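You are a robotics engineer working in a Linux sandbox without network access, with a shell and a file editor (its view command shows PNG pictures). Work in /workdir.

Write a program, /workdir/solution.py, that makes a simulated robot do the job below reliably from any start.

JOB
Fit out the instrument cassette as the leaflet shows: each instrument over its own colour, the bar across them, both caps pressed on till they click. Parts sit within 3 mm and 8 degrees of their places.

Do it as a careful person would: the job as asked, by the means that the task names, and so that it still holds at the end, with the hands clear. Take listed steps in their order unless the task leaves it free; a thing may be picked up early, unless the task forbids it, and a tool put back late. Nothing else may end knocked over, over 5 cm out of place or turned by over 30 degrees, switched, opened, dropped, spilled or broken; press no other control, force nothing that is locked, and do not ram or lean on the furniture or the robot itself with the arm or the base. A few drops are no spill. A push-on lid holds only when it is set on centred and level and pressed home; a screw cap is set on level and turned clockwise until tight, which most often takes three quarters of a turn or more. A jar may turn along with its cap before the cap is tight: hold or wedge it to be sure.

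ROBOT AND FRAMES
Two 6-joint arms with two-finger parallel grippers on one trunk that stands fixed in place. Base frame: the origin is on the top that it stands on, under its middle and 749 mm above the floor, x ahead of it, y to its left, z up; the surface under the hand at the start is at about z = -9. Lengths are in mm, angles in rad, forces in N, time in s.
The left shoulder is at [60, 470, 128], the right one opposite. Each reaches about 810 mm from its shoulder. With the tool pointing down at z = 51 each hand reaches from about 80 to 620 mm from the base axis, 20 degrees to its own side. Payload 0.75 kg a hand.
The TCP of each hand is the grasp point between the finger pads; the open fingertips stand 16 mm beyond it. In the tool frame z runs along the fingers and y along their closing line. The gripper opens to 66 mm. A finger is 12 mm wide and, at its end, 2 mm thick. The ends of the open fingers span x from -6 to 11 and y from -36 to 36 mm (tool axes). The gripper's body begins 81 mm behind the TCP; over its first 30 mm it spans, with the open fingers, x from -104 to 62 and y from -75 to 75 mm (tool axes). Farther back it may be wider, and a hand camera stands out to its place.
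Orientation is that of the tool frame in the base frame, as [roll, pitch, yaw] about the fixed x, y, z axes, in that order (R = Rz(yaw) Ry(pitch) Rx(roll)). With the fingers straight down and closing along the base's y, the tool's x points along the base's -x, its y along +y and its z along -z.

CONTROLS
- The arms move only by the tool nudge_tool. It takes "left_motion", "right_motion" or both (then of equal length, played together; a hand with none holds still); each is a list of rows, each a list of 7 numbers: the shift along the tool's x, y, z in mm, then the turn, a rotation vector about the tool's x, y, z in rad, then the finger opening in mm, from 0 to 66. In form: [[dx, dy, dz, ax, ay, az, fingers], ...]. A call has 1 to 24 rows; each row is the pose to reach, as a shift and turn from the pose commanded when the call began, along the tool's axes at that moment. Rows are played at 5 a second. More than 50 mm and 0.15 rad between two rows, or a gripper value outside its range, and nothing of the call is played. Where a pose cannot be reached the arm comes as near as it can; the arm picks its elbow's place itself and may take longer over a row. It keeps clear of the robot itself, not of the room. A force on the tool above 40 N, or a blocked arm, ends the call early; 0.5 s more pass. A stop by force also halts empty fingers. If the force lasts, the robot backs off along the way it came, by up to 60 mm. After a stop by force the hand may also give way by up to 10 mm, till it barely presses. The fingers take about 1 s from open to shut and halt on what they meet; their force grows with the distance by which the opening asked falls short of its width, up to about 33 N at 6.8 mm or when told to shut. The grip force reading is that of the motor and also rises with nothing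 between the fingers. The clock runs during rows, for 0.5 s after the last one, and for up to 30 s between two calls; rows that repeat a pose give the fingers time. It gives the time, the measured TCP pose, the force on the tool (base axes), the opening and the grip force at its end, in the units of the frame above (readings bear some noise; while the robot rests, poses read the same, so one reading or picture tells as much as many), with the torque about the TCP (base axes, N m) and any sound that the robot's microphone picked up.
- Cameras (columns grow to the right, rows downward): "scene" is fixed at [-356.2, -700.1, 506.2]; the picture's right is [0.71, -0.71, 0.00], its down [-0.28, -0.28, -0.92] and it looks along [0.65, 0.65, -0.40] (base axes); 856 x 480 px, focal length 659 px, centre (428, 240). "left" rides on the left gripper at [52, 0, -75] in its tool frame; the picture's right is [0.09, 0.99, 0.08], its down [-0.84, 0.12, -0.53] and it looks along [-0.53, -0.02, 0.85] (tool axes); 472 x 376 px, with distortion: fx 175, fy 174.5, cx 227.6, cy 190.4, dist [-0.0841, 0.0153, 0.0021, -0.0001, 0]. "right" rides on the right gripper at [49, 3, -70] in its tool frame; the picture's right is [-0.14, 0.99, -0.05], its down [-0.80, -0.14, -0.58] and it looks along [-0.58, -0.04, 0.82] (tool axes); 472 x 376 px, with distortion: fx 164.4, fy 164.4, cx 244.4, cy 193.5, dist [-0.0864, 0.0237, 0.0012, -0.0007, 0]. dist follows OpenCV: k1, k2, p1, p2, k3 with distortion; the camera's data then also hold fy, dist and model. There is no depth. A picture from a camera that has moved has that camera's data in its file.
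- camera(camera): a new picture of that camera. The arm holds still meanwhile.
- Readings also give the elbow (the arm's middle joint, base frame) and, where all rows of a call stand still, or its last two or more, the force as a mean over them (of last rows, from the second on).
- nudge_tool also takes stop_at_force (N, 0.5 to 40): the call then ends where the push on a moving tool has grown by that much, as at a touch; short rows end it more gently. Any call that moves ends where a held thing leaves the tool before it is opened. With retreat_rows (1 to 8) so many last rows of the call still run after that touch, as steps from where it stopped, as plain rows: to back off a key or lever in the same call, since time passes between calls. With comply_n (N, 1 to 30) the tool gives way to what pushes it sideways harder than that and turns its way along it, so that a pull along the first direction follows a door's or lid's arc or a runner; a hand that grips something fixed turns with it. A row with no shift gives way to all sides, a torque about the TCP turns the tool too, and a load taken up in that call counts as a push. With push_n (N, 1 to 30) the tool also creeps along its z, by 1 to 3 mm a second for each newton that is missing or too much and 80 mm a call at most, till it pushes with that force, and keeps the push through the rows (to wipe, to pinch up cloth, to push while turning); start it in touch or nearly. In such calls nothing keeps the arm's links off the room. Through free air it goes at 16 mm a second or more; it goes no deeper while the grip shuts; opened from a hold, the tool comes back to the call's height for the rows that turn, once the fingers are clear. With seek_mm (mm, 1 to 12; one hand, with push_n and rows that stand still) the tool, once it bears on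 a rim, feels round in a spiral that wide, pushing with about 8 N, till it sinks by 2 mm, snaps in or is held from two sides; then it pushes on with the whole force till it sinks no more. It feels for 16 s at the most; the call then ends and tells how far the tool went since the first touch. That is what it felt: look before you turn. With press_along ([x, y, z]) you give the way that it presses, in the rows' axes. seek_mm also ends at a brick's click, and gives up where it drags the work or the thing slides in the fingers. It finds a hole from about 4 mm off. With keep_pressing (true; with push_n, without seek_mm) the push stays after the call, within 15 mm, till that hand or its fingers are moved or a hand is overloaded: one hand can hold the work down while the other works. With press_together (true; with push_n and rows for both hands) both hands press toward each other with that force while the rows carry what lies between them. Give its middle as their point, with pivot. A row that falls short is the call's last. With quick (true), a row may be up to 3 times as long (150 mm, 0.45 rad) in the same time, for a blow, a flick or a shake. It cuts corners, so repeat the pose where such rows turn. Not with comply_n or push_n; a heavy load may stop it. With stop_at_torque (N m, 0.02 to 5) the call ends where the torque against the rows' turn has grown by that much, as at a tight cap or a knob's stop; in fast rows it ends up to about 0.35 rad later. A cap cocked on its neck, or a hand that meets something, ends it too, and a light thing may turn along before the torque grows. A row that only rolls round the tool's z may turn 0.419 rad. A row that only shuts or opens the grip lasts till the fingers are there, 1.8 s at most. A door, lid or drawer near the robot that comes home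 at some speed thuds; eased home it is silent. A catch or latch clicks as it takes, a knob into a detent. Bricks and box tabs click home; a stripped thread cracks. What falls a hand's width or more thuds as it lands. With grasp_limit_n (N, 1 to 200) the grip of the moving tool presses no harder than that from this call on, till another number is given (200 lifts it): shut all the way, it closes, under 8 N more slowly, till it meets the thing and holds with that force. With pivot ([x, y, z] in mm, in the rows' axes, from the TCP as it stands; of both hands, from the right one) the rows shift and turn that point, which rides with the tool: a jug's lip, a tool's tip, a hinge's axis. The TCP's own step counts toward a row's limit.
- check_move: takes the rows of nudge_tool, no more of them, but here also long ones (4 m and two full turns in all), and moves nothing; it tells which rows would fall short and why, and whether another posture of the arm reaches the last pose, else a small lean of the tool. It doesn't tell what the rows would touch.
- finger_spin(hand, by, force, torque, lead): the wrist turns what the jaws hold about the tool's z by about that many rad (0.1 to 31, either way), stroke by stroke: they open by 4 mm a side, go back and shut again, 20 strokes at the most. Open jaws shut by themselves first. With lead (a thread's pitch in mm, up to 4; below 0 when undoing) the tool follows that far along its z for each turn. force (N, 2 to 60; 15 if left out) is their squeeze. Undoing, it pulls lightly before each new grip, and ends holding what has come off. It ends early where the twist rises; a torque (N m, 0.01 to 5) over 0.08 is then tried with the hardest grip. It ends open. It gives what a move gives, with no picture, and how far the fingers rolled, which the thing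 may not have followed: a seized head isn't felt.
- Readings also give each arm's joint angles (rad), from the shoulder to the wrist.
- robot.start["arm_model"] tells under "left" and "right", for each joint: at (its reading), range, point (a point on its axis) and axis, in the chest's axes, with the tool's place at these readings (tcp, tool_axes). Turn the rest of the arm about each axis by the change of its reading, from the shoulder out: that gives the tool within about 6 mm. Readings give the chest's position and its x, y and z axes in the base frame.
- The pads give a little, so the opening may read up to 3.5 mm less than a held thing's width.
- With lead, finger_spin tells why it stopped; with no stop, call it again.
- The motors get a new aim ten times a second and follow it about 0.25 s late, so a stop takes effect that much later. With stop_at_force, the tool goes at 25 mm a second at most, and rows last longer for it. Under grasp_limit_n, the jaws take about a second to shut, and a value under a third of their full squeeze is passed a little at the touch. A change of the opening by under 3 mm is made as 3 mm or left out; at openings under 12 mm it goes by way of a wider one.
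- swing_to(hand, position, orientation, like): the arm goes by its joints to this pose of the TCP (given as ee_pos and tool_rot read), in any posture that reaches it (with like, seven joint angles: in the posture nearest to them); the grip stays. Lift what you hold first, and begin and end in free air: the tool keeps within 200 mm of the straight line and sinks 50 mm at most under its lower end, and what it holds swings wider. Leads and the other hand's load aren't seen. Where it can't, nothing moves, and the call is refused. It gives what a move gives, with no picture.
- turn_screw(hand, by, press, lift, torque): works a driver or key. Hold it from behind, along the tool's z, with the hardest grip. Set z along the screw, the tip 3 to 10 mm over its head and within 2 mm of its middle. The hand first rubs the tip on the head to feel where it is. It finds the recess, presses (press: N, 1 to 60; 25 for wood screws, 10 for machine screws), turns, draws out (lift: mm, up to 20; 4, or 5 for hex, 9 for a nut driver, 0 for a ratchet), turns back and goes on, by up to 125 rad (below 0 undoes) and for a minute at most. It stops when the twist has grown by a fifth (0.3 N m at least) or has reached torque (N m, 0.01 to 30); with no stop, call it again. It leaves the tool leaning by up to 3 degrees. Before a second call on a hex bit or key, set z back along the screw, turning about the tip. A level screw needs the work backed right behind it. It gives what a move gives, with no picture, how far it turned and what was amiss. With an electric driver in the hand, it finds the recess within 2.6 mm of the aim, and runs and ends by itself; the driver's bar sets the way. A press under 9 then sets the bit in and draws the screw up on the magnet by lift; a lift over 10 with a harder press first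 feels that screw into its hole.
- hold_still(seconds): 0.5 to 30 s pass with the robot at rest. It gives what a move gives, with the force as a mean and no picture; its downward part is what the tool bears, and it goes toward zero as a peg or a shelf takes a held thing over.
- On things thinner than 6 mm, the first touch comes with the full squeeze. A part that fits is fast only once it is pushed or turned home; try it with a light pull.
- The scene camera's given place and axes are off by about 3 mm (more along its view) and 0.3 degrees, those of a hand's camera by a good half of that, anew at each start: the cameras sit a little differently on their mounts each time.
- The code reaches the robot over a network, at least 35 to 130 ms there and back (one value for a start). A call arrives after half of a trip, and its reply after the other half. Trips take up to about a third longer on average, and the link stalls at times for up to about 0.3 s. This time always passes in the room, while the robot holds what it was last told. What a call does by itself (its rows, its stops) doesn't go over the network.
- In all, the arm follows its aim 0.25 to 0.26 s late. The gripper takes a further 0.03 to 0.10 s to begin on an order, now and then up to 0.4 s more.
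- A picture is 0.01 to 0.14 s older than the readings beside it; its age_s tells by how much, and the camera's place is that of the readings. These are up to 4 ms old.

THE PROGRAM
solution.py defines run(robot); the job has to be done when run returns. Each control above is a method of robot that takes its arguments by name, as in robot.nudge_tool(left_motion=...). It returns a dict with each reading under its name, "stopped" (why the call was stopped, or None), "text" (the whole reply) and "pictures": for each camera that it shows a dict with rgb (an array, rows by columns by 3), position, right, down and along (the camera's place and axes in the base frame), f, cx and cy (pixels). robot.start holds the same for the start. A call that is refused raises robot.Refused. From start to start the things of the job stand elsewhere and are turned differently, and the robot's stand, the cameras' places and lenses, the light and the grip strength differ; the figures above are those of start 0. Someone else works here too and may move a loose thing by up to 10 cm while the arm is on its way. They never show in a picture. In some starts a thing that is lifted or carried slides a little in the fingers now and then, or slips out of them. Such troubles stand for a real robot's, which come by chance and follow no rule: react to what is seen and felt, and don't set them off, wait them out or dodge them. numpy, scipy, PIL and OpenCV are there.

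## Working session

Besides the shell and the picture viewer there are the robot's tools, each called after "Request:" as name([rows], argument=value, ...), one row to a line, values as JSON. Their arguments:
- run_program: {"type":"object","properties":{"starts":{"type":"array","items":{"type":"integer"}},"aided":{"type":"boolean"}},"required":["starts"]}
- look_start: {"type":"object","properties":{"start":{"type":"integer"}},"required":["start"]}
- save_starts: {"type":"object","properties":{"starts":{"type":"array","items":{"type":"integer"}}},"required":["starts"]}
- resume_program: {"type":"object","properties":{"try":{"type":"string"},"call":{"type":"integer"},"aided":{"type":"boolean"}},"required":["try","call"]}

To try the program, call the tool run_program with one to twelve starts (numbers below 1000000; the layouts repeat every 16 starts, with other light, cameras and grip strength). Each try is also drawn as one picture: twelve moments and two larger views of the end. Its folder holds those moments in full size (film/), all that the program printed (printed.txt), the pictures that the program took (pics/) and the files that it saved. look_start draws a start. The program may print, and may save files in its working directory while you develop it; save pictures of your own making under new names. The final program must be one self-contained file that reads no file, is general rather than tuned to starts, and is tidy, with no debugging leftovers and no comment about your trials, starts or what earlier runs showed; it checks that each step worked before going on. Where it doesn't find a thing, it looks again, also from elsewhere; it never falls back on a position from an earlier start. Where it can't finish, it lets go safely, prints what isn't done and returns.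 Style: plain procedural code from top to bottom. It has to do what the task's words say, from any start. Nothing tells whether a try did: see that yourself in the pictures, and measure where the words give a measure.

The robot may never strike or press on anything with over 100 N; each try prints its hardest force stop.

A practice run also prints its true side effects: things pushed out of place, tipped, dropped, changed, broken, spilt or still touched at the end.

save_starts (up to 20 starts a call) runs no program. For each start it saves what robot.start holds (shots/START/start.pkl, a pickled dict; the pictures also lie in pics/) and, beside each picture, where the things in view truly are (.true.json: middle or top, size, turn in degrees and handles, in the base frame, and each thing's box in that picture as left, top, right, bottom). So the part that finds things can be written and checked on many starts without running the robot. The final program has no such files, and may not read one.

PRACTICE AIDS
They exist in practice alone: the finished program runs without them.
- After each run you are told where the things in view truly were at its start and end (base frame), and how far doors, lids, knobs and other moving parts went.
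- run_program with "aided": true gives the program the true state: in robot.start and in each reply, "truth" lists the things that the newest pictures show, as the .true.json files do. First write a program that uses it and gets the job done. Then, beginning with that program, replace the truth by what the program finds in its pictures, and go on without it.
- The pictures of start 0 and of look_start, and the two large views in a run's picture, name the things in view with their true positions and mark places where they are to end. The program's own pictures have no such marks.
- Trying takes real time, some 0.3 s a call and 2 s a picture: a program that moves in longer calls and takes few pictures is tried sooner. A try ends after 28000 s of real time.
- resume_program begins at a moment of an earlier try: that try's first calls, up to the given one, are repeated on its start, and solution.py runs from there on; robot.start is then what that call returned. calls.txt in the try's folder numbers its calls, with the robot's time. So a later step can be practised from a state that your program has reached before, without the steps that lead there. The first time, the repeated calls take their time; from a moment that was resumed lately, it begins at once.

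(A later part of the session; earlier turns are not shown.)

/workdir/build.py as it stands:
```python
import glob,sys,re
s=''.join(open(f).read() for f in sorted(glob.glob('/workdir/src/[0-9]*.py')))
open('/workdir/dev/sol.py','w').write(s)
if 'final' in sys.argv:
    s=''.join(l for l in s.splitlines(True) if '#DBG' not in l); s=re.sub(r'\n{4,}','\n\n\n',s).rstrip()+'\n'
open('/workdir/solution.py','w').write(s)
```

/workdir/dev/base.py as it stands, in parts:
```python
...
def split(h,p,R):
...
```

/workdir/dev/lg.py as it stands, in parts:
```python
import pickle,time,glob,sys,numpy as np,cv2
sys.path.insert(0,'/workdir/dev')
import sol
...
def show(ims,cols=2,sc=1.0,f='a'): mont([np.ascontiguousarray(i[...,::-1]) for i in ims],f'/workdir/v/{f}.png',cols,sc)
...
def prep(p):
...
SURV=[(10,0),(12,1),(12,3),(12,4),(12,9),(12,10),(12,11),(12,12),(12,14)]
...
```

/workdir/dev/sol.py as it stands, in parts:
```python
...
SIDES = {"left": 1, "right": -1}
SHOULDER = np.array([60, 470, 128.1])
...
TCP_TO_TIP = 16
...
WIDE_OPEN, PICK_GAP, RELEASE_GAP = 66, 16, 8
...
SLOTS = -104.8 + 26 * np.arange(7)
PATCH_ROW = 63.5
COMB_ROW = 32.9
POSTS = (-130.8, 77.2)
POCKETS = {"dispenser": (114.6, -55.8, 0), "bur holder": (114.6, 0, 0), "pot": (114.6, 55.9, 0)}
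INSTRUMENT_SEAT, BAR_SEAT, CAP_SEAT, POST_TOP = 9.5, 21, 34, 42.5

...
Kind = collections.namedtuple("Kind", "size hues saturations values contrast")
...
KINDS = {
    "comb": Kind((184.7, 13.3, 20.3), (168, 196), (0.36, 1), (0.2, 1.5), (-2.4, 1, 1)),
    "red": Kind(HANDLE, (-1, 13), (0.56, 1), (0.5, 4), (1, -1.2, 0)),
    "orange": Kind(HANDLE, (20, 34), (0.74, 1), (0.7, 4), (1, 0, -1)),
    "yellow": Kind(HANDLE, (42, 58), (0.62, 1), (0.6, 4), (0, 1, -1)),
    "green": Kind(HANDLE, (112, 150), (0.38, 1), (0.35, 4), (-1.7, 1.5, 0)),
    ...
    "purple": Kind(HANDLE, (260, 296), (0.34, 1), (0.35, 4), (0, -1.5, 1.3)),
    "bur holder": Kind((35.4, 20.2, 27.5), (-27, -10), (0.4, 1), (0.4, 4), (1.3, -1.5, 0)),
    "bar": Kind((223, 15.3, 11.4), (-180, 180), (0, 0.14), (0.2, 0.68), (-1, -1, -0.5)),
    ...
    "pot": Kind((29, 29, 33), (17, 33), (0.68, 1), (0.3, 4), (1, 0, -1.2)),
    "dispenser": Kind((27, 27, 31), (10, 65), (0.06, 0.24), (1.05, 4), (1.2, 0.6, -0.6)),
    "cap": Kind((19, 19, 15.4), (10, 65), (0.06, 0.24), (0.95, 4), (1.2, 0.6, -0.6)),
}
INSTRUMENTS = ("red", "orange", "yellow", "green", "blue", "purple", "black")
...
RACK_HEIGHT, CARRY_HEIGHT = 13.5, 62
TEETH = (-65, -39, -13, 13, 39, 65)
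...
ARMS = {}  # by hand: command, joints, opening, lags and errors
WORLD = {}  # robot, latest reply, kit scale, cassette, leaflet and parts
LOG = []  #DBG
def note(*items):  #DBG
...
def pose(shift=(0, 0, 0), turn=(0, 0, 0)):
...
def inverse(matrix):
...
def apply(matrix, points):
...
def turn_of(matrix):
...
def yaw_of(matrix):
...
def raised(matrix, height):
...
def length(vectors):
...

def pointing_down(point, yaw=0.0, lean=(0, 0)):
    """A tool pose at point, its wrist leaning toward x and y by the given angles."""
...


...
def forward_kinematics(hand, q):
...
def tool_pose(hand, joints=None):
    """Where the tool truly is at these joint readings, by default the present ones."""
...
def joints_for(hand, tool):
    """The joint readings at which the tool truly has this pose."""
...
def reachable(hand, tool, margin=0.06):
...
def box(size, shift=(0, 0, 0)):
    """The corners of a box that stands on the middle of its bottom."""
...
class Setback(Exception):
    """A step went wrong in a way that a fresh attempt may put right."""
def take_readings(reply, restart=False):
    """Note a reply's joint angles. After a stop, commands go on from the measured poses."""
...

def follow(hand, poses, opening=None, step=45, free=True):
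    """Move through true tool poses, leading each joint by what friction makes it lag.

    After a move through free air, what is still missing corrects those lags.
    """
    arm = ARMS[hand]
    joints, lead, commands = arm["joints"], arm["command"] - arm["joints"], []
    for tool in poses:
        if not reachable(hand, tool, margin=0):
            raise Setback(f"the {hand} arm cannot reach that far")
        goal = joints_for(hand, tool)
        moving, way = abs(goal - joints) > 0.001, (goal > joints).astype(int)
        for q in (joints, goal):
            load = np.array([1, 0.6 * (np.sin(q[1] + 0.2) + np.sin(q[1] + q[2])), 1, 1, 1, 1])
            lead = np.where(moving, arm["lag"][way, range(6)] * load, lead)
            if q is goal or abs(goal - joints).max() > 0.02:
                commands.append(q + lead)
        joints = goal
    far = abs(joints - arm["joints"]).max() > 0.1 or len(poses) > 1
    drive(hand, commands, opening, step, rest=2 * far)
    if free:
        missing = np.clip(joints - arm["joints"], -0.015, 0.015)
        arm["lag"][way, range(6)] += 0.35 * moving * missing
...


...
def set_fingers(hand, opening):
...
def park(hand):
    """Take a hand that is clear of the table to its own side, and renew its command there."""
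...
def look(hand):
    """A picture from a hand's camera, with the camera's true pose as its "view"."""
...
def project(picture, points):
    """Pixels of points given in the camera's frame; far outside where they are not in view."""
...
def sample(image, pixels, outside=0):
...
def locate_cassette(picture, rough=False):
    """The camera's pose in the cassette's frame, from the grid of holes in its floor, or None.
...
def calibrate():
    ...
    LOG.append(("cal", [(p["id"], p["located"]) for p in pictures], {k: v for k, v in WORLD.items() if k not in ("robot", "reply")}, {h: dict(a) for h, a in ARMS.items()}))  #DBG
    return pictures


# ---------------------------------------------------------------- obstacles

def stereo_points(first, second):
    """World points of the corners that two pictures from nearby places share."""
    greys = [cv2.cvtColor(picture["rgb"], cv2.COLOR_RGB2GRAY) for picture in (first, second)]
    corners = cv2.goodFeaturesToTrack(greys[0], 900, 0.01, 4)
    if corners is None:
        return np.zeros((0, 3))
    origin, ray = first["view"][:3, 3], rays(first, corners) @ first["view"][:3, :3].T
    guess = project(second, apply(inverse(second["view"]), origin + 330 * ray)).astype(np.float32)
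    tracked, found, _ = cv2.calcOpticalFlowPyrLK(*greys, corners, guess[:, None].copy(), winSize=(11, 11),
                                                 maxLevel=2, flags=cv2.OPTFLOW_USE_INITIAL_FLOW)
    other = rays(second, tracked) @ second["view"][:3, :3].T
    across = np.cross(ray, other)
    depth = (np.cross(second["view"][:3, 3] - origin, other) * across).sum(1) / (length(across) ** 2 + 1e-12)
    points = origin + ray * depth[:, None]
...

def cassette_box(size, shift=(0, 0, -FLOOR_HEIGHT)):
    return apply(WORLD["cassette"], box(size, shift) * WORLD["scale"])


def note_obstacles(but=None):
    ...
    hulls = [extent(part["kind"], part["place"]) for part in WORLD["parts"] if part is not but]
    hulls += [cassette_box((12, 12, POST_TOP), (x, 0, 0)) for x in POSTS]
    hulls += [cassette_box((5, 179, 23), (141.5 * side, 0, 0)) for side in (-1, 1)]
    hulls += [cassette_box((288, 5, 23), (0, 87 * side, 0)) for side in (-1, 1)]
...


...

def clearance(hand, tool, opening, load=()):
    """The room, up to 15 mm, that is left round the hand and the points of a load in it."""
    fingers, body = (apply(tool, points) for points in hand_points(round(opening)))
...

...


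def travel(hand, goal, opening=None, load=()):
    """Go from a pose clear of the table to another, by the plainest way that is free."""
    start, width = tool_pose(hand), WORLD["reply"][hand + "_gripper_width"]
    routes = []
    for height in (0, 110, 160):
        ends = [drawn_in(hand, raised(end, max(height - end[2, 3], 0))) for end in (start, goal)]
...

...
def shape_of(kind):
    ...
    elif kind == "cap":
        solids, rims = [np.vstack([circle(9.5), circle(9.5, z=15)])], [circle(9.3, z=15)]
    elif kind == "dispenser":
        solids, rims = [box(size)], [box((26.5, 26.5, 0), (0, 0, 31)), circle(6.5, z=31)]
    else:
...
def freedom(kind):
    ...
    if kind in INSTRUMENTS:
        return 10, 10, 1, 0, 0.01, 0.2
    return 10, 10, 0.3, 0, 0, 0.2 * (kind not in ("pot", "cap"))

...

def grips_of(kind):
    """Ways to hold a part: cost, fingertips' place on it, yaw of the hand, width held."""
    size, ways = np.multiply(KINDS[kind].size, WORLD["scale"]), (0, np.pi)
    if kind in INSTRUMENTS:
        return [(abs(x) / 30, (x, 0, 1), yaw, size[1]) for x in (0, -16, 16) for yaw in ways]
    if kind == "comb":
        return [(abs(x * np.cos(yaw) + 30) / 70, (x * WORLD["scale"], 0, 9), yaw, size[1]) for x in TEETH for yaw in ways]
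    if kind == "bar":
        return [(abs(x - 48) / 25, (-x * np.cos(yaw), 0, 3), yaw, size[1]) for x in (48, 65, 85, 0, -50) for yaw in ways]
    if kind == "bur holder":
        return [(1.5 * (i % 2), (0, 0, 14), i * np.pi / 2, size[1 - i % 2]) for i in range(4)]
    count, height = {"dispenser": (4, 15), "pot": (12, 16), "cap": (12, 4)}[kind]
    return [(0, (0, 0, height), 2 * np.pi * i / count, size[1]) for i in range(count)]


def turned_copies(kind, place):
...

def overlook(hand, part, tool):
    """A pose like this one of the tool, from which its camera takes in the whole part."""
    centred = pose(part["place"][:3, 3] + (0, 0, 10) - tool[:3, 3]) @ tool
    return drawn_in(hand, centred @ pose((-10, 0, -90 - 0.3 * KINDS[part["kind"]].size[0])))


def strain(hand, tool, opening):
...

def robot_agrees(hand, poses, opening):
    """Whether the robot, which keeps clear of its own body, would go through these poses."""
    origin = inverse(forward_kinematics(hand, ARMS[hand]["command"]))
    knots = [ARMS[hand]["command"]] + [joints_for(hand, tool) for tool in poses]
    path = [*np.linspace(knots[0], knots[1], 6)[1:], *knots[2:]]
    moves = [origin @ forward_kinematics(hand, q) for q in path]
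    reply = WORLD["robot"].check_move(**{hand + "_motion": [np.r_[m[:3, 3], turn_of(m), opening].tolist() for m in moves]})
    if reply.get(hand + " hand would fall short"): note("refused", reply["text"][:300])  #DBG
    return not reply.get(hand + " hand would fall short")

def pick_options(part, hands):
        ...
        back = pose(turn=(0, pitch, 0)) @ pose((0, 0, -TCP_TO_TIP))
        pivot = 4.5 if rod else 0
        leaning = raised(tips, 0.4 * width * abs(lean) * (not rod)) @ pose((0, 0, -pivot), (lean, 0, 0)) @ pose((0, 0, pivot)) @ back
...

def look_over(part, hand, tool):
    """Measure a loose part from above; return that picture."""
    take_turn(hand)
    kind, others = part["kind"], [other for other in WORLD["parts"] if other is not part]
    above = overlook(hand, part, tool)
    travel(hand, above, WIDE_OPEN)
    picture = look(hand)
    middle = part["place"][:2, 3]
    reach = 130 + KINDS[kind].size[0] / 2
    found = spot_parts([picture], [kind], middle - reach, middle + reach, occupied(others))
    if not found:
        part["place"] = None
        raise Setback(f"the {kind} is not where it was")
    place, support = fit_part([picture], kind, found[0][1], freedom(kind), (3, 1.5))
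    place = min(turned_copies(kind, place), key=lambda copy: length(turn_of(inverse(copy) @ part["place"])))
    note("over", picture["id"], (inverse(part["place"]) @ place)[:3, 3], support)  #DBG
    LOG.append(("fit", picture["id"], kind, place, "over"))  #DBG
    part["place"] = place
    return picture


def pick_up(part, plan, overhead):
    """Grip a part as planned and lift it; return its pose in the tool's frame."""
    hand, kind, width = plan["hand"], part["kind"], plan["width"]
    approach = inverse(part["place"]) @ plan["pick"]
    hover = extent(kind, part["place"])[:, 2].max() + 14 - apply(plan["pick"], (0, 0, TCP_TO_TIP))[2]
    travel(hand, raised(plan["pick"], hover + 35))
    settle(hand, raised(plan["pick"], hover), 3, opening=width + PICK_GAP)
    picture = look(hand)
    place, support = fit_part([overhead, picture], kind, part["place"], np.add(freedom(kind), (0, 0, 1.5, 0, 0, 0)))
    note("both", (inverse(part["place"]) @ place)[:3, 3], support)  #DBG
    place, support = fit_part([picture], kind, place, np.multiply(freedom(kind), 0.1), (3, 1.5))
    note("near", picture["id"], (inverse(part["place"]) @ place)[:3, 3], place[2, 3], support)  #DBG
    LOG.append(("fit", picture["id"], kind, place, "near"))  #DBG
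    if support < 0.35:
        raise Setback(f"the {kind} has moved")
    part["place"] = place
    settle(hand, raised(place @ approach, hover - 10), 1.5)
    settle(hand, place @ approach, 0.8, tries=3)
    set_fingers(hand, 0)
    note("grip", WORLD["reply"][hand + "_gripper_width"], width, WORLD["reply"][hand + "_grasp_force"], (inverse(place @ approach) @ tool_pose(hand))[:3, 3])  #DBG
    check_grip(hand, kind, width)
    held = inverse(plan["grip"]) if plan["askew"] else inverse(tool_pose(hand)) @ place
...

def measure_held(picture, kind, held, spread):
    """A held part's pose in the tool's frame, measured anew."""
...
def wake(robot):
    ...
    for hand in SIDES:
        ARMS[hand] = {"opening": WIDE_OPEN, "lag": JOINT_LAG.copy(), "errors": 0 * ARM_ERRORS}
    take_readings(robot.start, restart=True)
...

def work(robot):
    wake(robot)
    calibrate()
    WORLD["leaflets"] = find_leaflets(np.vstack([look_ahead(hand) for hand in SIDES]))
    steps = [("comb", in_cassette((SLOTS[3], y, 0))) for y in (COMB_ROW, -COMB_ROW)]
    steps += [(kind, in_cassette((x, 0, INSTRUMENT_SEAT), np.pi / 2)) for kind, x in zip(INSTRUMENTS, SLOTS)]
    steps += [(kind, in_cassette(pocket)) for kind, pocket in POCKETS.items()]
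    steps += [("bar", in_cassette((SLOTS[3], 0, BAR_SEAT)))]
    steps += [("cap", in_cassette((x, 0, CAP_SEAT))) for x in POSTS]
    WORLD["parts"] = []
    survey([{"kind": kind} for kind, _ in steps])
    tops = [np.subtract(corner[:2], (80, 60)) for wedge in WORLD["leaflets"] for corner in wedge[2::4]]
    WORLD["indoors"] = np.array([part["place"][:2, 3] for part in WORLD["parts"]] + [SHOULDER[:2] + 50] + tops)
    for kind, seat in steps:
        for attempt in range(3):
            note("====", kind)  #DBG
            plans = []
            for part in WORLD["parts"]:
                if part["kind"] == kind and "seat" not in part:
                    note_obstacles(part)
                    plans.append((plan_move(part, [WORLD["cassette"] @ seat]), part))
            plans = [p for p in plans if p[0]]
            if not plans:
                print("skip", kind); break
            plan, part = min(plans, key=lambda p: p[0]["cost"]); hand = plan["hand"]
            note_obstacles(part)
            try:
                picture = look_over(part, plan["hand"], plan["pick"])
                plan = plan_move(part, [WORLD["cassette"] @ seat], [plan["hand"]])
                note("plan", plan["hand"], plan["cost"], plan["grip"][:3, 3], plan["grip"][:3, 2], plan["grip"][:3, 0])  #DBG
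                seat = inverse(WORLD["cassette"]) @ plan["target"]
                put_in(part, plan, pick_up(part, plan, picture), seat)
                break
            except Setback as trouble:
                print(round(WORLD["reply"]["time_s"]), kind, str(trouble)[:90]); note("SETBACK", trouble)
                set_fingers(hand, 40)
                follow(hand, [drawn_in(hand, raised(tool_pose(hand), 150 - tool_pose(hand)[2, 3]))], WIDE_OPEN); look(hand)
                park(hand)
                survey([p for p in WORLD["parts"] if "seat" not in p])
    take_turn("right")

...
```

```bash
cd /workdir && python3 - <<'E'
def sub(f,*pairs):
    f='/workdir/src/'+f; s=open(f).read()
    for a,b in zip(pairs[::2],pairs[1::2]):
        assert a in s,(f,a); s=s.replace(a,b)
    open(f,'w').write(s)
open('/workdir/dev/ed.py','w').write('''def sub(f,*pairs):
    import glob
    f=glob.glob('/workdir/src/'+str(f)+'*')[0]; s=open(f).read()
    for a,b in zip(pairs[::2],pairs[1::2]):
        assert a in s,(f,a); s=s.replace(a,b)
    open(f,'w').write(s)
def redef(name,text):
    import glob,re
    for f in glob.glob('/workdir/src/[0-9]*.py'):
        s=open(f).read(); m=re.search(r'^def %s\\(.*?(?=^\\S|\\Z)'%name,s[:],re.S|re.M)
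        if m:
            m=re.compile(r'^def %s\\(.*?\\n(?=\\S|\\Z)'%name,re.S|re.M).search(s)
            open(f,'w').write(s[:m.start()]+(text.strip('\\n')+'\\n\\n\\n' if text else '')+s[m.end():]); return
    assert 0,name
''')
import sys; sys.path.insert(0,'/workdir/dev')
from ed import *
sub('00','Kind((35.4, 20.2, 27.5)','Kind((35.2, 20.5, 27.8)','Kind((27, 27, 31)','Kind((26.5, 26.5, 31.3)','Kind((19, 19, 15.4)','Kind((19.4, 19.4, 15.5)',
 'INSTRUMENT_SEAT, BAR_SEAT, CAP_SEAT, POST_TOP = 9.5, 21, 34, 42.5','INSTRUMENT_SEAT, BAR_SEAT, CAP_SEAT = 9.5, 21, 34\nRAIL_TOP, RIM_TOP, POST_TOP = 5, 8, 42.5')
sub('55','[np.vstack([circle(9.5), circle(9.5, z=15)])], [circle(9.3, z=15)]','[np.vstack([circle(9.8), circle(9.6, z=size[2])])], [circle(9.5, z=size[2])]',
 '[box((26.5, 26.5, 0), (0, 0, 31)), circle(6.5, z=31)]','[box(size)[1::2], circle(7.5, z=size[2])]')
sub('10','def pointing_down','''def tips_of(tool):
    return apply(tool, (0, 0, TCP_TO_TIP))


def pointing_down''')
redef('drive','''
def rows_for(hand, commands, opening):
    """The arguments of a call that takes a hand through these joint commands."""
    origin, rows, last = inverse(forward_kinematics(hand, ARMS[hand]["command"])), [], np.zeros(3)
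    for joints in commands:
        move = origin @ forward_kinematics(hand, joints)
        turn = turn_of(move)
        last = turn if length(turn - last) < np.pi else turn * (1 - 2 * np.pi / length(turn))
        rows.append(np.r_[move[:3, 3], last, opening].tolist())
    return {hand + "_motion": rows}


def holds(hand):
    """Whether the fingers are still as far apart as the part that they took up is wide."""
    load = ARMS[hand]["load"]
    return load is not None and -4.5 < WORLD["reply"][hand + "_gripper_width"] - load["width"] < 3


def drive(hand, commands, opening=None, step=45, rest=0):
    """Move through joint commands, in rows of at most step mm, then rest for some rows."""
    arm = ARMS[hand]
    arm["opening"] = arm["opening"] if opening is None else opening
    path = [arm["command"]]
    for goal in commands:
        start = path[-1]
        trace = [forward_kinematics(hand, q) for q in np.linspace(start, goal, 7)]
        pieces = [inverse(a) @ b for a, b in zip(trace, trace[1:])]
        count = 1 + int(6 * max(max(length(p[:3, 3]) / step, length(turn_of(p)) / 0.14) for p in pieces))
        path += list(np.linspace(start, goal, count + 1)[1:])
    path = path[1:] + path[-1:] * rest
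    while path:
        reply = WORLD["robot"].nudge_tool(**rows_for(hand, path[:24], arm["opening"]))
        arm["command"], path = path[:24][-1], path[24:]
        stop = reply["stopped"] or ("out of reach" in reply["text"] and "out of reach")
        take_readings(reply, restart=bool(stop))
        LOG.append(("move", hand, arm["command"], arm["joints"], {k: v for k, v in reply.items() if k != "pictures"}))  #DBG
        if reply.get("heard"): note("heard", reply["heard"])  #DBG
        if stop:
            raise Setback(f"the {hand} arm stopped: {stop}")
        if arm["load"] and not holds(hand):
            raise Setback(f"the {hand} hand lost its part")


def lags(hand, q):
    """By how much each joint trails its command when it goes down and when it goes up."""
    return ARMS[hand]["lag"] * (1, 0.6 * (np.sin(q[1] + 0.2) + np.sin(q[1] + q[2])), 1, 1, 1, 1)
''')
redef('follow','''
def follow(hand, poses, opening=None, step=45, free=True):
    """Move through true tool poses, leading each joint by what friction makes it lag.

    After a move through free air, what is still missing corrects those lags.
    """
    arm = ARMS[hand]
    joints, lead, commands = arm["joints"], arm["command"] - arm["joints"], []
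    for tool in poses:
        if not reachable(hand, tool, margin=0):
            raise Setback(f"the {hand} arm cannot reach that far")
        goal = joints_for(hand, tool)
        moving, way = abs(goal - joints) > 0.0015, (goal > joints).astype(int)
        for q in (joints, goal) if abs(goal - joints).max() > 0.02 else (goal,):
            lead = np.where(moving, lags(hand, q)[way, range(6)], lead)
            commands.append(q + lead)
        joints = goal
    drive(hand, commands, opening, step, rest=1 + int(abs(joints - arm["joints"]).max() > 0.1))
    if free:
        arm["lag"][way, range(6)] += 0.2 * moving * np.clip(joints - arm["joints"], -0.015, 0.015)
    LOG.append(("goal", hand, joints, poses[-1], tool_pose(hand)))  #DBG
''')
redef('settle','''
def settle(hand, tool, tolerance):
    """Go gently to a pose, aiming off by a share of each miss; return the last miss."""
    aim = tool
    for _ in range(3):
        follow(hand, [aim], step=15, free=False)
        miss = tips_of(tool_pose(hand)) - tips_of(tool)
        if length(miss) < tolerance:
            break
        aim = pose(-0.4 * np.clip(miss, -4, 4)) @ aim
    note("settle", _ + 1, miss)  #DBG
    return miss


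def relax(hand):
    """Stop pressing on anything, without moving."""
    joints = ARMS[hand]["joints"]
    drive(hand, [joints + lags(hand, joints).mean(0)], step=10)
''')
sub('80','{"opening": WIDE_OPEN,','{"opening": WIDE_OPEN, "load": None,')
sub('50','''    hulls += [cassette_box((12, 12, POST_TOP), (x, 0, 0)) for x in POSTS]
''','''    hulls += WORLD["rails"]
    hulls += [cassette_box(size, (x, 0, 0)) for x in POSTS for size in ((12, 12, BAR_SEAT), (8, 8, POST_TOP))]
''','def clearance(hand, tool, opening, load=()):\n    """The room, up to 15 mm, that is left round the hand and the points of a load in it."""','def clearance(hand, tool, opening, load=()):\n    """The room, up to 15 mm, that is left round the hand and the points of a load in it."""',
'def travel(hand, goal, opening=None, load=()):','''def keel(kind):
    """Points along the middle of a part's underside, from end to end."""
    return np.outer(np.linspace(-0.5, 0.5, 12), (KINDS[kind].size[0] * WORLD["scale"], 0, 0))


def travel(hand, goal, opening=None):''','''    routes = []
''','''    load, routes = ARMS[hand]["load"], []
    load = apply(load["held"], keel(load["part"]["kind"])) if load else ()
''','def cassette_box','''def rack_rails(parts):
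    """The two rails on which the instruments lie side by side, each as corners of a box."""
    places = [part["place"] for part in parts if part["kind"] in INSTRUMENTS]
    if len(places) < 3:
        return []
    middles = np.array([place[:3, 3] for place in places])
    rack = min(places, key=lambda place: abs(apply(inverse(place), middles)[:, 0]).sum())
    across = apply(inverse(rack), middles)[:, 1]
    size, middle = (14, np.ptp(across) + 40, 9.5), (across.min() + across.max()) / 2
    return [apply(rack, box(size, (x * WORLD["scale"], middle, 0))) for x in (-40, 40)]


def cassette_box''')
sub('60','''        return 10, 10, 1, 0, 0.01, 0.2
    return 10, 10, 0.3, 0, 0,''','''        return 10, 10, 0.1, 0, 0.003, 0.2
    return 10, 10, 0.05, 0, 0,''')
redef('grips_of','''
def grips_of(kind):
    """Ways to hold a part: cost, fingertips' place on it, yaw of the hand, width held."""
    size, ways = np.multiply(KINDS[kind].size, WORLD["scale"]), (0, np.pi)
    if kind in INSTRUMENTS:
        return [(abs(x) / 30, (x, 0, -2.5), yaw, size[1]) for x in (0, -12, 12, -23, 23) for yaw in ways]
    if kind == "comb":
        return [(abs(x * np.cos(yaw) + 20) / 50, (x * WORLD["scale"], 0, 8), yaw, size[1]) for x in TEETH for yaw in ways]
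    if kind == "bar":
        return [(abs(x - 40) / 25, (-x * np.cos(yaw), 0, 2), yaw, size[1]) for x in (40, 60, 80, 0, -50) for yaw in ways]
    if kind == "bur holder":
        return [(1.5 * (i % 2), (0, 0, 12), i * np.pi / 2, size[1 - i % 2]) for i in range(4)]
    count, height = {"dispenser": (4, 12), "pot": (12, 13), "cap": (12, 3)}[kind]
    return [(0, (0, 0, height), 2 * np.pi * i / count, size[1]) for i in range(count)]
''')
redef('overlook','''
def overlook(hand, part, tool):
    """A pose like this one of the tool, from which its camera takes in the whole part."""
    centred, size = pose(part["place"][:3, 3] + (0, 0, 10) - tool[:3, 3]) @ tool, KINDS[part["kind"]].size[0]
    return drawn_in(hand, centred @ pose((0.25 * size - 20, 0, -90 - 0.3 * size)))
''')
redef('robot_agrees','''
def robot_agrees(hand, poses, opening):
    """Whether the robot, which keeps clear of its own body, would go through these poses."""
    knots = [joints_for(hand, tool) for tool in poses]
    path = [*np.linspace(ARMS[hand]["command"], knots[0], 6)[1:], *knots[1:]]
    reply = WORLD["robot"].check_move(**rows_for(hand, path, opening))
    if reply.get(hand + " hand would fall short"): note("refused", reply["text"][:120])  #DBG
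    return not reply.get(hand + " hand would fall short")
''')
sub('65','pivot = 4.5 if rod','pivot = 8 if rod')
sub('40','''    return pictures

''','''    return pictures


def slot_colours(pictures):
    """The instruments in the order of the colour patches that these pictures of the cassette show."""
    patches = np.array([[(x, y, 0) for x in SLOTS] for y in (-PATCH_ROW, PATCH_ROW)])
    colours = []
    for picture in pictures:
        pixels = project(picture, apply(inverse(picture["located"]), patches))
        colours.append(np.where(sample(picture["free"], pixels)[..., None] > 0.9, sample(picture["colour"], pixels), np.nan))
    colours = np.nanmedian(np.vstack(colours), axis=0, keepdims=True)
    hue, saturation, value = cv2.cvtColor(colours, cv2.COLOR_RGB2HSV)[0].T
    note("patches", hue, saturation, value)  #DBG
    match = [(kind != "black") * saturation * value ** 0.5 * np.cos(np.radians(hue - np.mean(KINDS[kind].hues)))
             for kind in INSTRUMENTS]
    return [INSTRUMENTS[i] for i in linear_sum_assignment(np.transpose(match), maximize=True)[1]]

''')
E
python3 build.py; cd dev; cat > e4.py <<'E'
from lg import *
for r,s in SURV+[(14,6)]:
    L,P=load(r,s); c=[e for e in L if e[0]=='cal'][0][1]
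    pics=[dict(prep(P[i]),located=v) for i,v in c]
    print(s,tuple(slot_colours(pics))==INSTRUMENTS,end=' '); print(np.round(np.array(LOG[-1][2].replace('[',' ').replace(']',' ').split()[1:],float)*np.repeat([1,100,100],7)).astype(int))
E
python3 e4.py | head -20; cat d5.py
```

```text
0 True [ 11  30  50 140 224 280   5  75  82  80  53  60  47   5  75  93  97  63  80  65  26]
1 True [ 10  30  51 140 222 275  46  74  87  87  58  63  51   5  95 117 116  76  98  84  33]
3 True [  8  28  47 137 220 276 342  73  83  80  55  63  49   2 100 122 125  80  98  82  34]
4 True [  5  25  46 131 219 273   6  71  80  79  55  64  50   4  92 112 114  72  91  80  31]
9 True [  6  27  48 134 220 277  26  72  81  82  54  65  50   5  95 117 114  75  99  88  33]
10 True [  7  27  48 137 221 276  38  72  83  82  55  64  49   1 105 132 131  80 106  88  35]
11 True [  6  27  50 142 223 277 348  72  82  84  59  61  49   2  84 108 103  68  86  73  29]
12 True [  7  28  49 137 219 277 359  77  89  92  61  66  51   7 100 123 124  81 103  88  34]
14 True [ 11  29  50 139 224 279  12  79  90  87  59  63  52   5  95 119 117  76  98  83  32]
6 True [  1  24  44 132 218 273 337  68  82  82  61  71  51   3  99 121 124  74  94  75  29]
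from lg import *
from c3 import kind
MID={'comb':10.15,'bar':5.8,'cap':7.7,'pot':16.5,'dispenser':16.3,'bur holder':20.3}
for s in sys.argv[2:]:
    L,P=load(int(sys.argv[1]),s); T0=truth(P[:36]); P={p['id']:p for p in P}; sc=WORLD['scale']
    tz=np.median([t['foot_top_z'] for t in T0 if kind(t) in MID and 'foot_top_z' in t]); out=''; last=None
    for e in L:
        if e[0]=='fit':
            k=e[2]; c=apply(e[3],(0,0,MID.get(k,5.5)*sc)); T=[t for t in P[e[1]]['truth'] if kind(t)==k]
            if e[4]=='over': out+='\n'+k[:4]
            if T:
                t=min(T,key=lambda t:length(c[:2]-t['centre'][:2])); out+=' %s%+.1f'%(e[4][0],c[2]-t['centre'][2]+tz)+('/%.1f:%d'%(np.degrees(np.arccos(e[3][2,2])),t['tilt']) if t['tilt'] else '')
    print(s,sc,tz,WORLD['table'],out)
```

```bash
cd /workdir && python3 - <<'E'
import sys; sys.path.insert(0,'/workdir/dev')
from ed import *
for n in ('check_grip','measure_held','slack'): redef(n,'')
redef('look_over','''
def look_over(part, hand, tool):
    """Measure a loose part from above, and follow it if it has been moved."""
    kind, others = part["kind"], [other for other in WORLD["parts"] if other is not part]
    for _ in range(3):
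        travel(hand, overlook(hand, part, tool), WIDE_OPEN)
        picture, before = look(hand), part["place"]
        middle, reach = before[:2, 3], 130 + KINDS[kind].size[0] / 2
        found = spot_parts([picture], [kind], middle - reach, middle + reach, occupied(others))
        if not found:
            raise Setback(f"the {kind} is not where it was")
        place, support = fit_part([picture], kind, found[0][1], freedom(kind), (3, 1.5))
        part["place"] = min(turned_copies(kind, place), key=lambda copy: length(turn_of(inverse(copy) @ before)))
        change = part["place"] @ inverse(before)
        note("over", picture["id"], (inverse(before) @ place)[:3, 3], support)  #DBG
        LOG.append(("fit", picture["id"], kind, place, "over"))  #DBG
        if length(place[:3, 3] - before[:3, 3]) < 15 and abs(yaw_of(change)) < 0.3:
            break
        tool = change @ tool


def side_views(part, hand, tool):
    """Two pictures of a part, from either side of a tool pose over it."""
    above, pictures = overlook(hand, part, tool), []
    for way in np.outer((-1, 1), above[:3, 1] * (1, 1, 0)):
        stands = [drawn_in(hand, pose(shift * way) @ above) for shift in (100, 70, 40, 0)]
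        travel(hand, max(stands, key=lambda stand: clearance(hand, stand, WIDE_OPEN)), WIDE_OPEN)
        pictures.append(look(hand))
    return pictures


def measure_held(hand, spread):
    """Measure how the part sits in the fingers, free by spread about their tips; return the picture."""
    load, picture = ARMS[hand]["load"], look(hand)
    kind, tool = load["part"]["kind"], picture["tool"]
    unmasked = dict(picture, free=np.pad(np.ones(np.subtract(picture["free"].shape, 6), np.float32), 3))
    unmasked["free"][int(picture["cy"] + 0.6 * picture["fy"]):] = 0
    spread = np.multiply(spread, (1, 1, 1, kind not in INSTRUMENTS, 1, kind not in ("pot", "cap")))
    place, support = fit_part([unmasked], kind, tool @ load["held"], spread, (3, 1.5, 1), tool @ pose((0, 0, TCP_TO_TIP - 2)))
    note("held", picture["id"], WORLD["edges"][1][:6] * (1, 1, 1, 1000, 1000, 1000), support)  #DBG
    LOG.append(("fit", picture["id"], kind, place, "held"))  #DBG
    load["held"] = inverse(tool) @ place
    return picture
''')
redef('pick_up','''
def pick_up(part, plan):
    """Grip a part as planned and lift it."""
    hand, kind, width = plan["hand"], part["kind"], plan["width"]
    approach = inverse(part["place"]) @ plan["pick"]
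    hover = extent(kind, part["place"])[:, 2].max() + 14 - tips_of(plan["pick"])[2]
    travel(hand, raised(plan["pick"], hover + 35))
    follow(hand, [raised(plan["pick"], hover)], width + PICK_GAP)
    picture = look(hand)
    place, support = fit_part([picture], kind, part["place"], freedom(kind))
    note("near", picture["id"], (inverse(part["place"]) @ place)[:3, 3], support)  #DBG
    LOG.append(("fit", picture["id"], kind, place, "near"))  #DBG
    if support < 0.35:
        raise Setback(f"the {kind} has moved")
    part["place"], pick = place, place @ approach
    settle(hand, raised(pick, hover - 12), 2.5)
    if settle(hand, pick, 1.8)[2] > 4.5:
        raise Setback(f"the fingers did not get round the {kind}")
    set_fingers(hand, 0)
    note("grip", WORLD["reply"][hand + "_gripper_width"], width, (inverse(pick) @ tool_pose(hand))[:3, 3])  #DBG

    # The fingers have drawn the part onto their middle and squared it up.
    held = inverse(plan["grip"])
    if not plan["askew"]:
        miss = inverse(tool_pose(hand)) @ pick
        held = pose(miss[:3, 3] * (1, 0, 1), turn_of(miss) * (0, 1, 0)) @ held
    ARMS[hand]["load"] = {"part": part, "width": width, "held": held}
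    if not holds(hand):
        raise Setback(f"the fingers missed the {kind}")
    follow(hand, [raised(pick, height) for height in (15, CARRY_HEIGHT - place[2, 3])], step=20, free=False)
    measure_held(hand, (1, 0.3, 0.7, 0.04, 0.02, 0.015))
''')
redef('put_in','''
def entry_height(kind):
    """How far above its seat a part first meets what guides it there."""
    heights = {"comb": RAIL_TOP, "bar": POST_TOP - BAR_SEAT, "cap": POST_TOP - CAP_SEAT}
    return heights.get(kind, 11 if kind in INSTRUMENTS else RIM_TOP) * WORLD["scale"]


def over_seat(hand, seat, height, offset=(0, 0)):
    """The tool pose that has the held part this high over a seat in the cassette."""
    return WORLD["cassette"] @ seat @ pose((*offset, height)) @ inverse(ARMS[hand]["load"]["held"])


def seat_miss(hand, seat):
    """How far the two ends of the held part are from their places in a seat."""
    load = ARMS[hand]["load"]
    ends = keel(load["part"]["kind"])[[0, -1]]
    return apply(inverse(WORLD["cassette"] @ seat) @ tool_pose(hand) @ load["held"], ends) - ends


def line_up(hand):
    """Measure the held part and the cassette in one picture; return how far the cassette has moved."""
    before = cassette_box((288, 179, 0))
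    if not track_cassette(measure_held(hand, (0.4, 0.15, 1.5, 0.02, 0.03, 0.005))):
        raise Setback("the cassette is not where it was")
    return length(cassette_box((288, 179, 0)) - before).max()


def lower_into(hand, seat):
    """Set the held part down on its seat, again and again with a better aim till it goes in."""
    kind = ARMS[hand]["load"]["part"]["kind"]
    entry, aim = entry_height(kind), np.zeros(2)
    for attempt in range(16):
        follow(hand, [over_seat(hand, seat, entry + 8, aim)], step=20, free=attempt == 0)
        if attempt % 2 == 0 and line_up(hand) > 10:
            raise Setback("the cassette has moved")
        search = 0.5 * max(attempt - 3, 0) ** 0.5 * np.array([np.cos(2.4 * attempt), np.sin(2.4 * attempt)])
        follow(hand, [over_seat(hand, seat, height, aim + search) for height in (entry + 3, entry - 8)], step=6, free=False)
        miss = seat_miss(hand, seat)
        note("hop", attempt, aim + search, miss.ravel(), np.array(WORLD["reply"][hand + "_force"]))  #DBG
        aim = np.clip(aim - 0.4 * (miss.mean(0)[:2] - search), -3, 3)
        if miss[:, 2].mean() > entry - 3:
            continue
        if kind != "cap":
            follow(hand, [over_seat(hand, seat, -3, aim + search)], step=6, free=False)
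        line_up(hand)
        miss = seat_miss(hand, seat)
        note("down", miss.ravel(), np.array(WORLD["reply"][hand + "_force"]))  #DBG
        if miss[:, 2].max() < min(entry - 2, 6) and abs(miss[:, 0].mean()) < 1.6:
            return aim + search
    raise Setback(f"the {kind} does not go into its place")


def press_till_click(hand):
    """Press straight down, ever harder, till a click is heard; whether it was."""
    start, clicked = tool_pose(hand), False
    for depth in range(6, 34, 3):
        follow(hand, [raised(start, -depth)], step=4, free=False)
        clicked, sunk = WORLD["reply"].get("heard") == "snap", start[2, 3] - tool_pose(hand)[2, 3]
        note("press", depth, (tool_pose(hand) - start)[:3, 3], np.array(WORLD["reply"][hand + "_force"]))  #DBG
        if clicked or sunk > 9 or WORLD["reply"][hand + "_force"][2] > 33:
            break
    relax(hand)
    return clicked


def put_in(hand, seat):
    """Carry the held part to its seat in the cassette, set it in, let go and see that it sits."""
    load = ARMS[hand]["load"]
    part, kind = load["part"], load["part"]["kind"]
    for _ in range(3):
        travel(hand, over_seat(hand, seat, CARRY_HEIGHT - seat[2, 3]))
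        if line_up(hand) < 5:
            break
    aim = lower_into(hand, seat)
    if kind == "cap":
        part["clicked"] = press_till_click(hand)
    tool = over_seat(hand, seat, 0, aim)
    ARMS[hand]["load"] = None
    part["place"], part["seat"] = WORLD["cassette"] @ seat, seat
    set_fingers(hand, load["width"] + RELEASE_GAP)
    follow(hand, [raised(tool, height) for height in (15, 60)], step=20)
    pictures = side_views(part, hand, tool)
    for picture in pictures:
        view = locate_cassette(picture)
        if view is not None:
            picture["view"] = WORLD["cassette"] @ view
        else: note("no cassette", picture["id"])  #DBG
    floor = entry_height(kind) if seat[2, 3] < 1 else -1
    size = KINDS[kind].size
    place, support = fit_part(pictures, kind, part["place"], (3, 3, 4, 0.1 * (kind not in INSTRUMENTS), 5 / size[0], 0.05), floor=floor)
    LOG.extend(("fit", picture["id"], kind, place, "check") for picture in pictures)  #DBG
    note("check", picture["id"], WORLD["edges"][1][:6] * (1, 1, 1, 1000, 1000, 1000), support)  #DBG
''')
sub('20','''        if stop:
            raise''','''        if stop:
            raise''')
redef('work','''
def work(robot):
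    wake(robot)
    colours = slot_colours(calibrate())
    WORLD["leaflets"] = find_leaflets(np.vstack([look_ahead(hand) for hand in SIDES]))
    steps = [("comb", in_cassette((SLOTS[3], y, 0))) for y in (COMB_ROW, -COMB_ROW)]
    steps += [(kind, in_cassette((x, 0, INSTRUMENT_SEAT), np.pi / 2)) for kind, x in zip(colours, SLOTS)]
    steps += [(kind, in_cassette(pocket)) for kind, pocket in POCKETS.items()]
    steps += [("bar", in_cassette((SLOTS[3], 0, BAR_SEAT)))]
    steps += [("cap", in_cassette((x, 0, CAP_SEAT))) for x in POSTS]
    WORLD["parts"] = []
    survey([{"kind": kind} for kind, _ in steps])
    WORLD["rails"] = rack_rails(WORLD["parts"])
    tops = [np.subtract(corner[:2], (80, 60)) for wedge in WORLD["leaflets"] for corner in wedge[2::4]]
    WORLD["indoors"] = np.array([part["place"][:2, 3] for part in WORLD["parts"]] + [SHOULDER[:2] + 50] + tops)
    for kind, seat in steps:
        for attempt in range(2):
            note("====", kind)  #DBG
            plans = []
            for part in WORLD["parts"]:
                if part["kind"] == kind and "seat" not in part:
                    note_obstacles(part)
                    plans.append((plan_move(part, [WORLD["cassette"] @ seat]), part))
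            plans = [p for p in plans if p[0]]
            if not plans:
                print("skip", kind); break
            plan, part = min(plans, key=lambda p: p[0]["cost"]); hand = plan["hand"]
            note_obstacles(part)
            try:
                take_turn(hand)
                look_over(part, hand, plan["pick"])
                plan = plan_move(part, [WORLD["cassette"] @ seat], [hand])
                if not plan: raise Setback("no plan")
                note("plan", hand, plan["cost"], plan["grip"][:3, 3], plan["grip"][:3, 2], plan["grip"][:3, 0])  #DBG
                pick_up(part, plan)
                put_in(hand, inverse(WORLD["cassette"]) @ plan["target"])
                break
            except Setback as trouble:
                print(round(WORLD["reply"]["time_s"]), kind, str(trouble)[:100]); note("SETBACK", trouble)
                ARMS[hand]["load"] = None
                look(hand)
                set_fingers(hand, plan["width"] + 10 if plan else 66)
                follow(hand, [drawn_in(hand, raised(tool_pose(hand), 150 - tool_pose(hand)[2, 3]))]); set_fingers(hand, 66); look(hand)
                side_views({"kind": kind, "place": pose(tool_pose(hand)[:3, 3] * (1, 1, 0))}, hand, tool_pose(hand))
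                park(hand)
                survey([p for p in WORLD["parts"] if "seat" not in p])
    take_turn("right")
    take_turn("left")
''')
E
python3 build.py; python3 -c "import solution"
```

```text
(no output)
```

Request:
run_program(starts=[0,3], aided=true)

```text
start 0: the program ran to its end; ended at 808 s after 622 calls; force stops 0; side effects: none; picture: runs/018_start0/film.png
truly, at the start (base frame, mm): instrument comb middle [418.0, -399.0, 1.0], turned 33.0 degrees; instrument comb middle [184.0, -121.0, 1.0], turned -99.0 degrees; red mirror middle [300.0, 365.0, 10.0], turned -86.0 degrees; orange probe middle [295.0, 444.0, 10.0], turned -86.0 degrees; yellow explorer middle [313.0, 203.0, 10.0], turned 94.0 degrees; green scaler middle [298.0, 404.0, 10.0], turned -86.0 degrees; blue plugger middle [303.0, 324.0, 10.0], turned -86.0 degrees; purple burnisher middle [309.0, 243.0, 10.0], turned 94.0 degrees; black excavator middle [307.0, 283.0, 10.0], turned -86.0 degrees; dappen pot middle [387.0, -271.0, 8.0], turned 80.0 degrees; bur holder middle [343.0, -212.0, 12.0], turned -45.0 degrees; pellet dispenser middle [420.0, -224.0, 8.0], turned -36.0 degrees; hold-down bar middle [258.0, -298.0, -3.0], turned -6.0 degrees; bar cap middle [559.0, 464.0, -1.0], turned -169.0 degrees; bar cap middle [464.0, 255.0, -1.0], turned 51.0 degrees; instrument cassette middle [374.0, 22.0, 15.0], turned -91.0 degrees
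truly, at the end (base frame, mm): instrument comb middle [343.0, 45.0, 5.0], turned 89.0 degrees; instrument comb middle [408.0, 44.0, 5.0], turned -91.0 degrees; red mirror middle [378.0, 123.0, 10.0], turned -91.0 degrees; orange probe middle [376.0, 95.0, 10.0], turned -91.0 degrees; yellow explorer middle [377.0, 71.0, 10.0], turned -91.0 degrees; green scaler middle [376.0, 44.0, 10.0], turned -91.0 degrees; blue plugger middle [375.0, 18.0, 10.0], turned -91.0 degrees; purple burnisher middle [375.0, -6.0, 10.0], turned -91.0 degrees; black excavator middle [375.0, -33.0, 10.0], turned -91.0 degrees; dappen pot middle [429.0, -98.0, 12.0], turned -76.0 degrees; bur holder middle [373.0, -96.0, 15.0], turned 89.0 degrees; pellet dispenser middle [420.0, -224.0, 8.0], turned -36.0 degrees; hold-down bar middle [376.0, 44.0, 23.0], turned -91.0 degrees; bar cap middle [373.0, -59.0, 37.0], turned 44.0 degrees; bar cap middle [377.0, 147.0, 37.0], turned -119.0 degrees; instrument rest middle [303.0, 326.0, 3.0], turned -86.0 degrees
440 dispenser the dispenser is not where it was
507 dispenser the dispenser is not where it was

start 3: the program ran to its end; ended at 895 s after 691 calls; force stops 0; side effects: none; picture: runs/018_start3/film.png
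truly, at the start (base frame, mm): instrument comb middle [351.0, -366.0, 9.0], turned -177.0 degrees; instrument comb middle [175.0, -315.0, 9.0], turned 2.0 degrees; red mirror middle [318.0, 378.0, 17.0], turned -112.0 degrees; orange probe middle [350.0, 540.0, 18.0], turned -109.0 degrees; yellow explorer middle [270.0, 309.0, 18.0], turned 71.0 degrees; green scaler middle [309.0, 424.0, 18.0], turned -109.0 degrees; blue plugger middle [336.0, 502.0, 18.0], turned -109.0 degrees; purple burnisher middle [322.0, 464.0, 18.0], turned -109.0 degrees; black excavator middle [282.0, 347.0, 18.0], turned -109.0 degrees; dappen pot middle [176.0, -133.0, 15.0], turned 163.0 degrees; bur holder middle [165.0, -204.0, 19.0], turned 17.0 degrees; pellet dispenser middle [393.0, -183.0, 15.0], turned 41.0 degrees; hold-down bar middle [390.0, -278.0, 4.0], turned -11.0 degrees; bar cap middle [497.0, 35.0, 6.0], turned -37.0 degrees; bar cap middle [225.0, 218.0, 6.0], turned -88.0 degrees; instrument cassette middle [358.0, 60.0, 22.0], turned -92.0 degrees
truly, at the end (base frame, mm): instrument comb middle [327.0, 87.0, 13.0], turned -92.0 degrees; instrument comb middle [393.0, 84.0, 13.0], turned -92.0 degrees; red mirror middle [362.0, 163.0, 18.0], turned -92.0 degrees; orange probe middle [361.0, 137.0, 18.0], turned -92.0 degrees; yellow explorer middle [360.0, 111.0, 18.0], turned -92.0 degrees; green scaler middle [360.0, 85.0, 18.0], turned -92.0 degrees; blue plugger middle [360.0, 59.0, 18.0], turned -92.0 degrees; purple burnisher middle [357.0, 33.0, 18.0], turned -93.0 degrees; black excavator middle [359.0, 6.0, 18.0], turned -92.0 degrees; dappen pot middle [412.0, -59.0, 19.0], turned 101.0 degrees; bur holder middle [355.0, -58.0, 23.0], turned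 -91.0 degrees; pellet dispenser middle [393.0, -183.0, 15.0], turned 41.0 degrees; hold-down bar middle [390.0, -278.0, 4.0], turned -11.0 degrees; bar cap middle [356.0, -20.0, 45.0], turned -94.0 degrees; bar cap middle [362.0, 190.0, 45.0], turned 104.0 degrees; instrument rest middle [308.0, 423.0, 11.0], turned -109.0 degrees
448 dispenser the dispenser is not where it was
skip dispenser
553 pot the pot has moved
660 bar the bar is not where it was
736 bar the bar is not where it was
```

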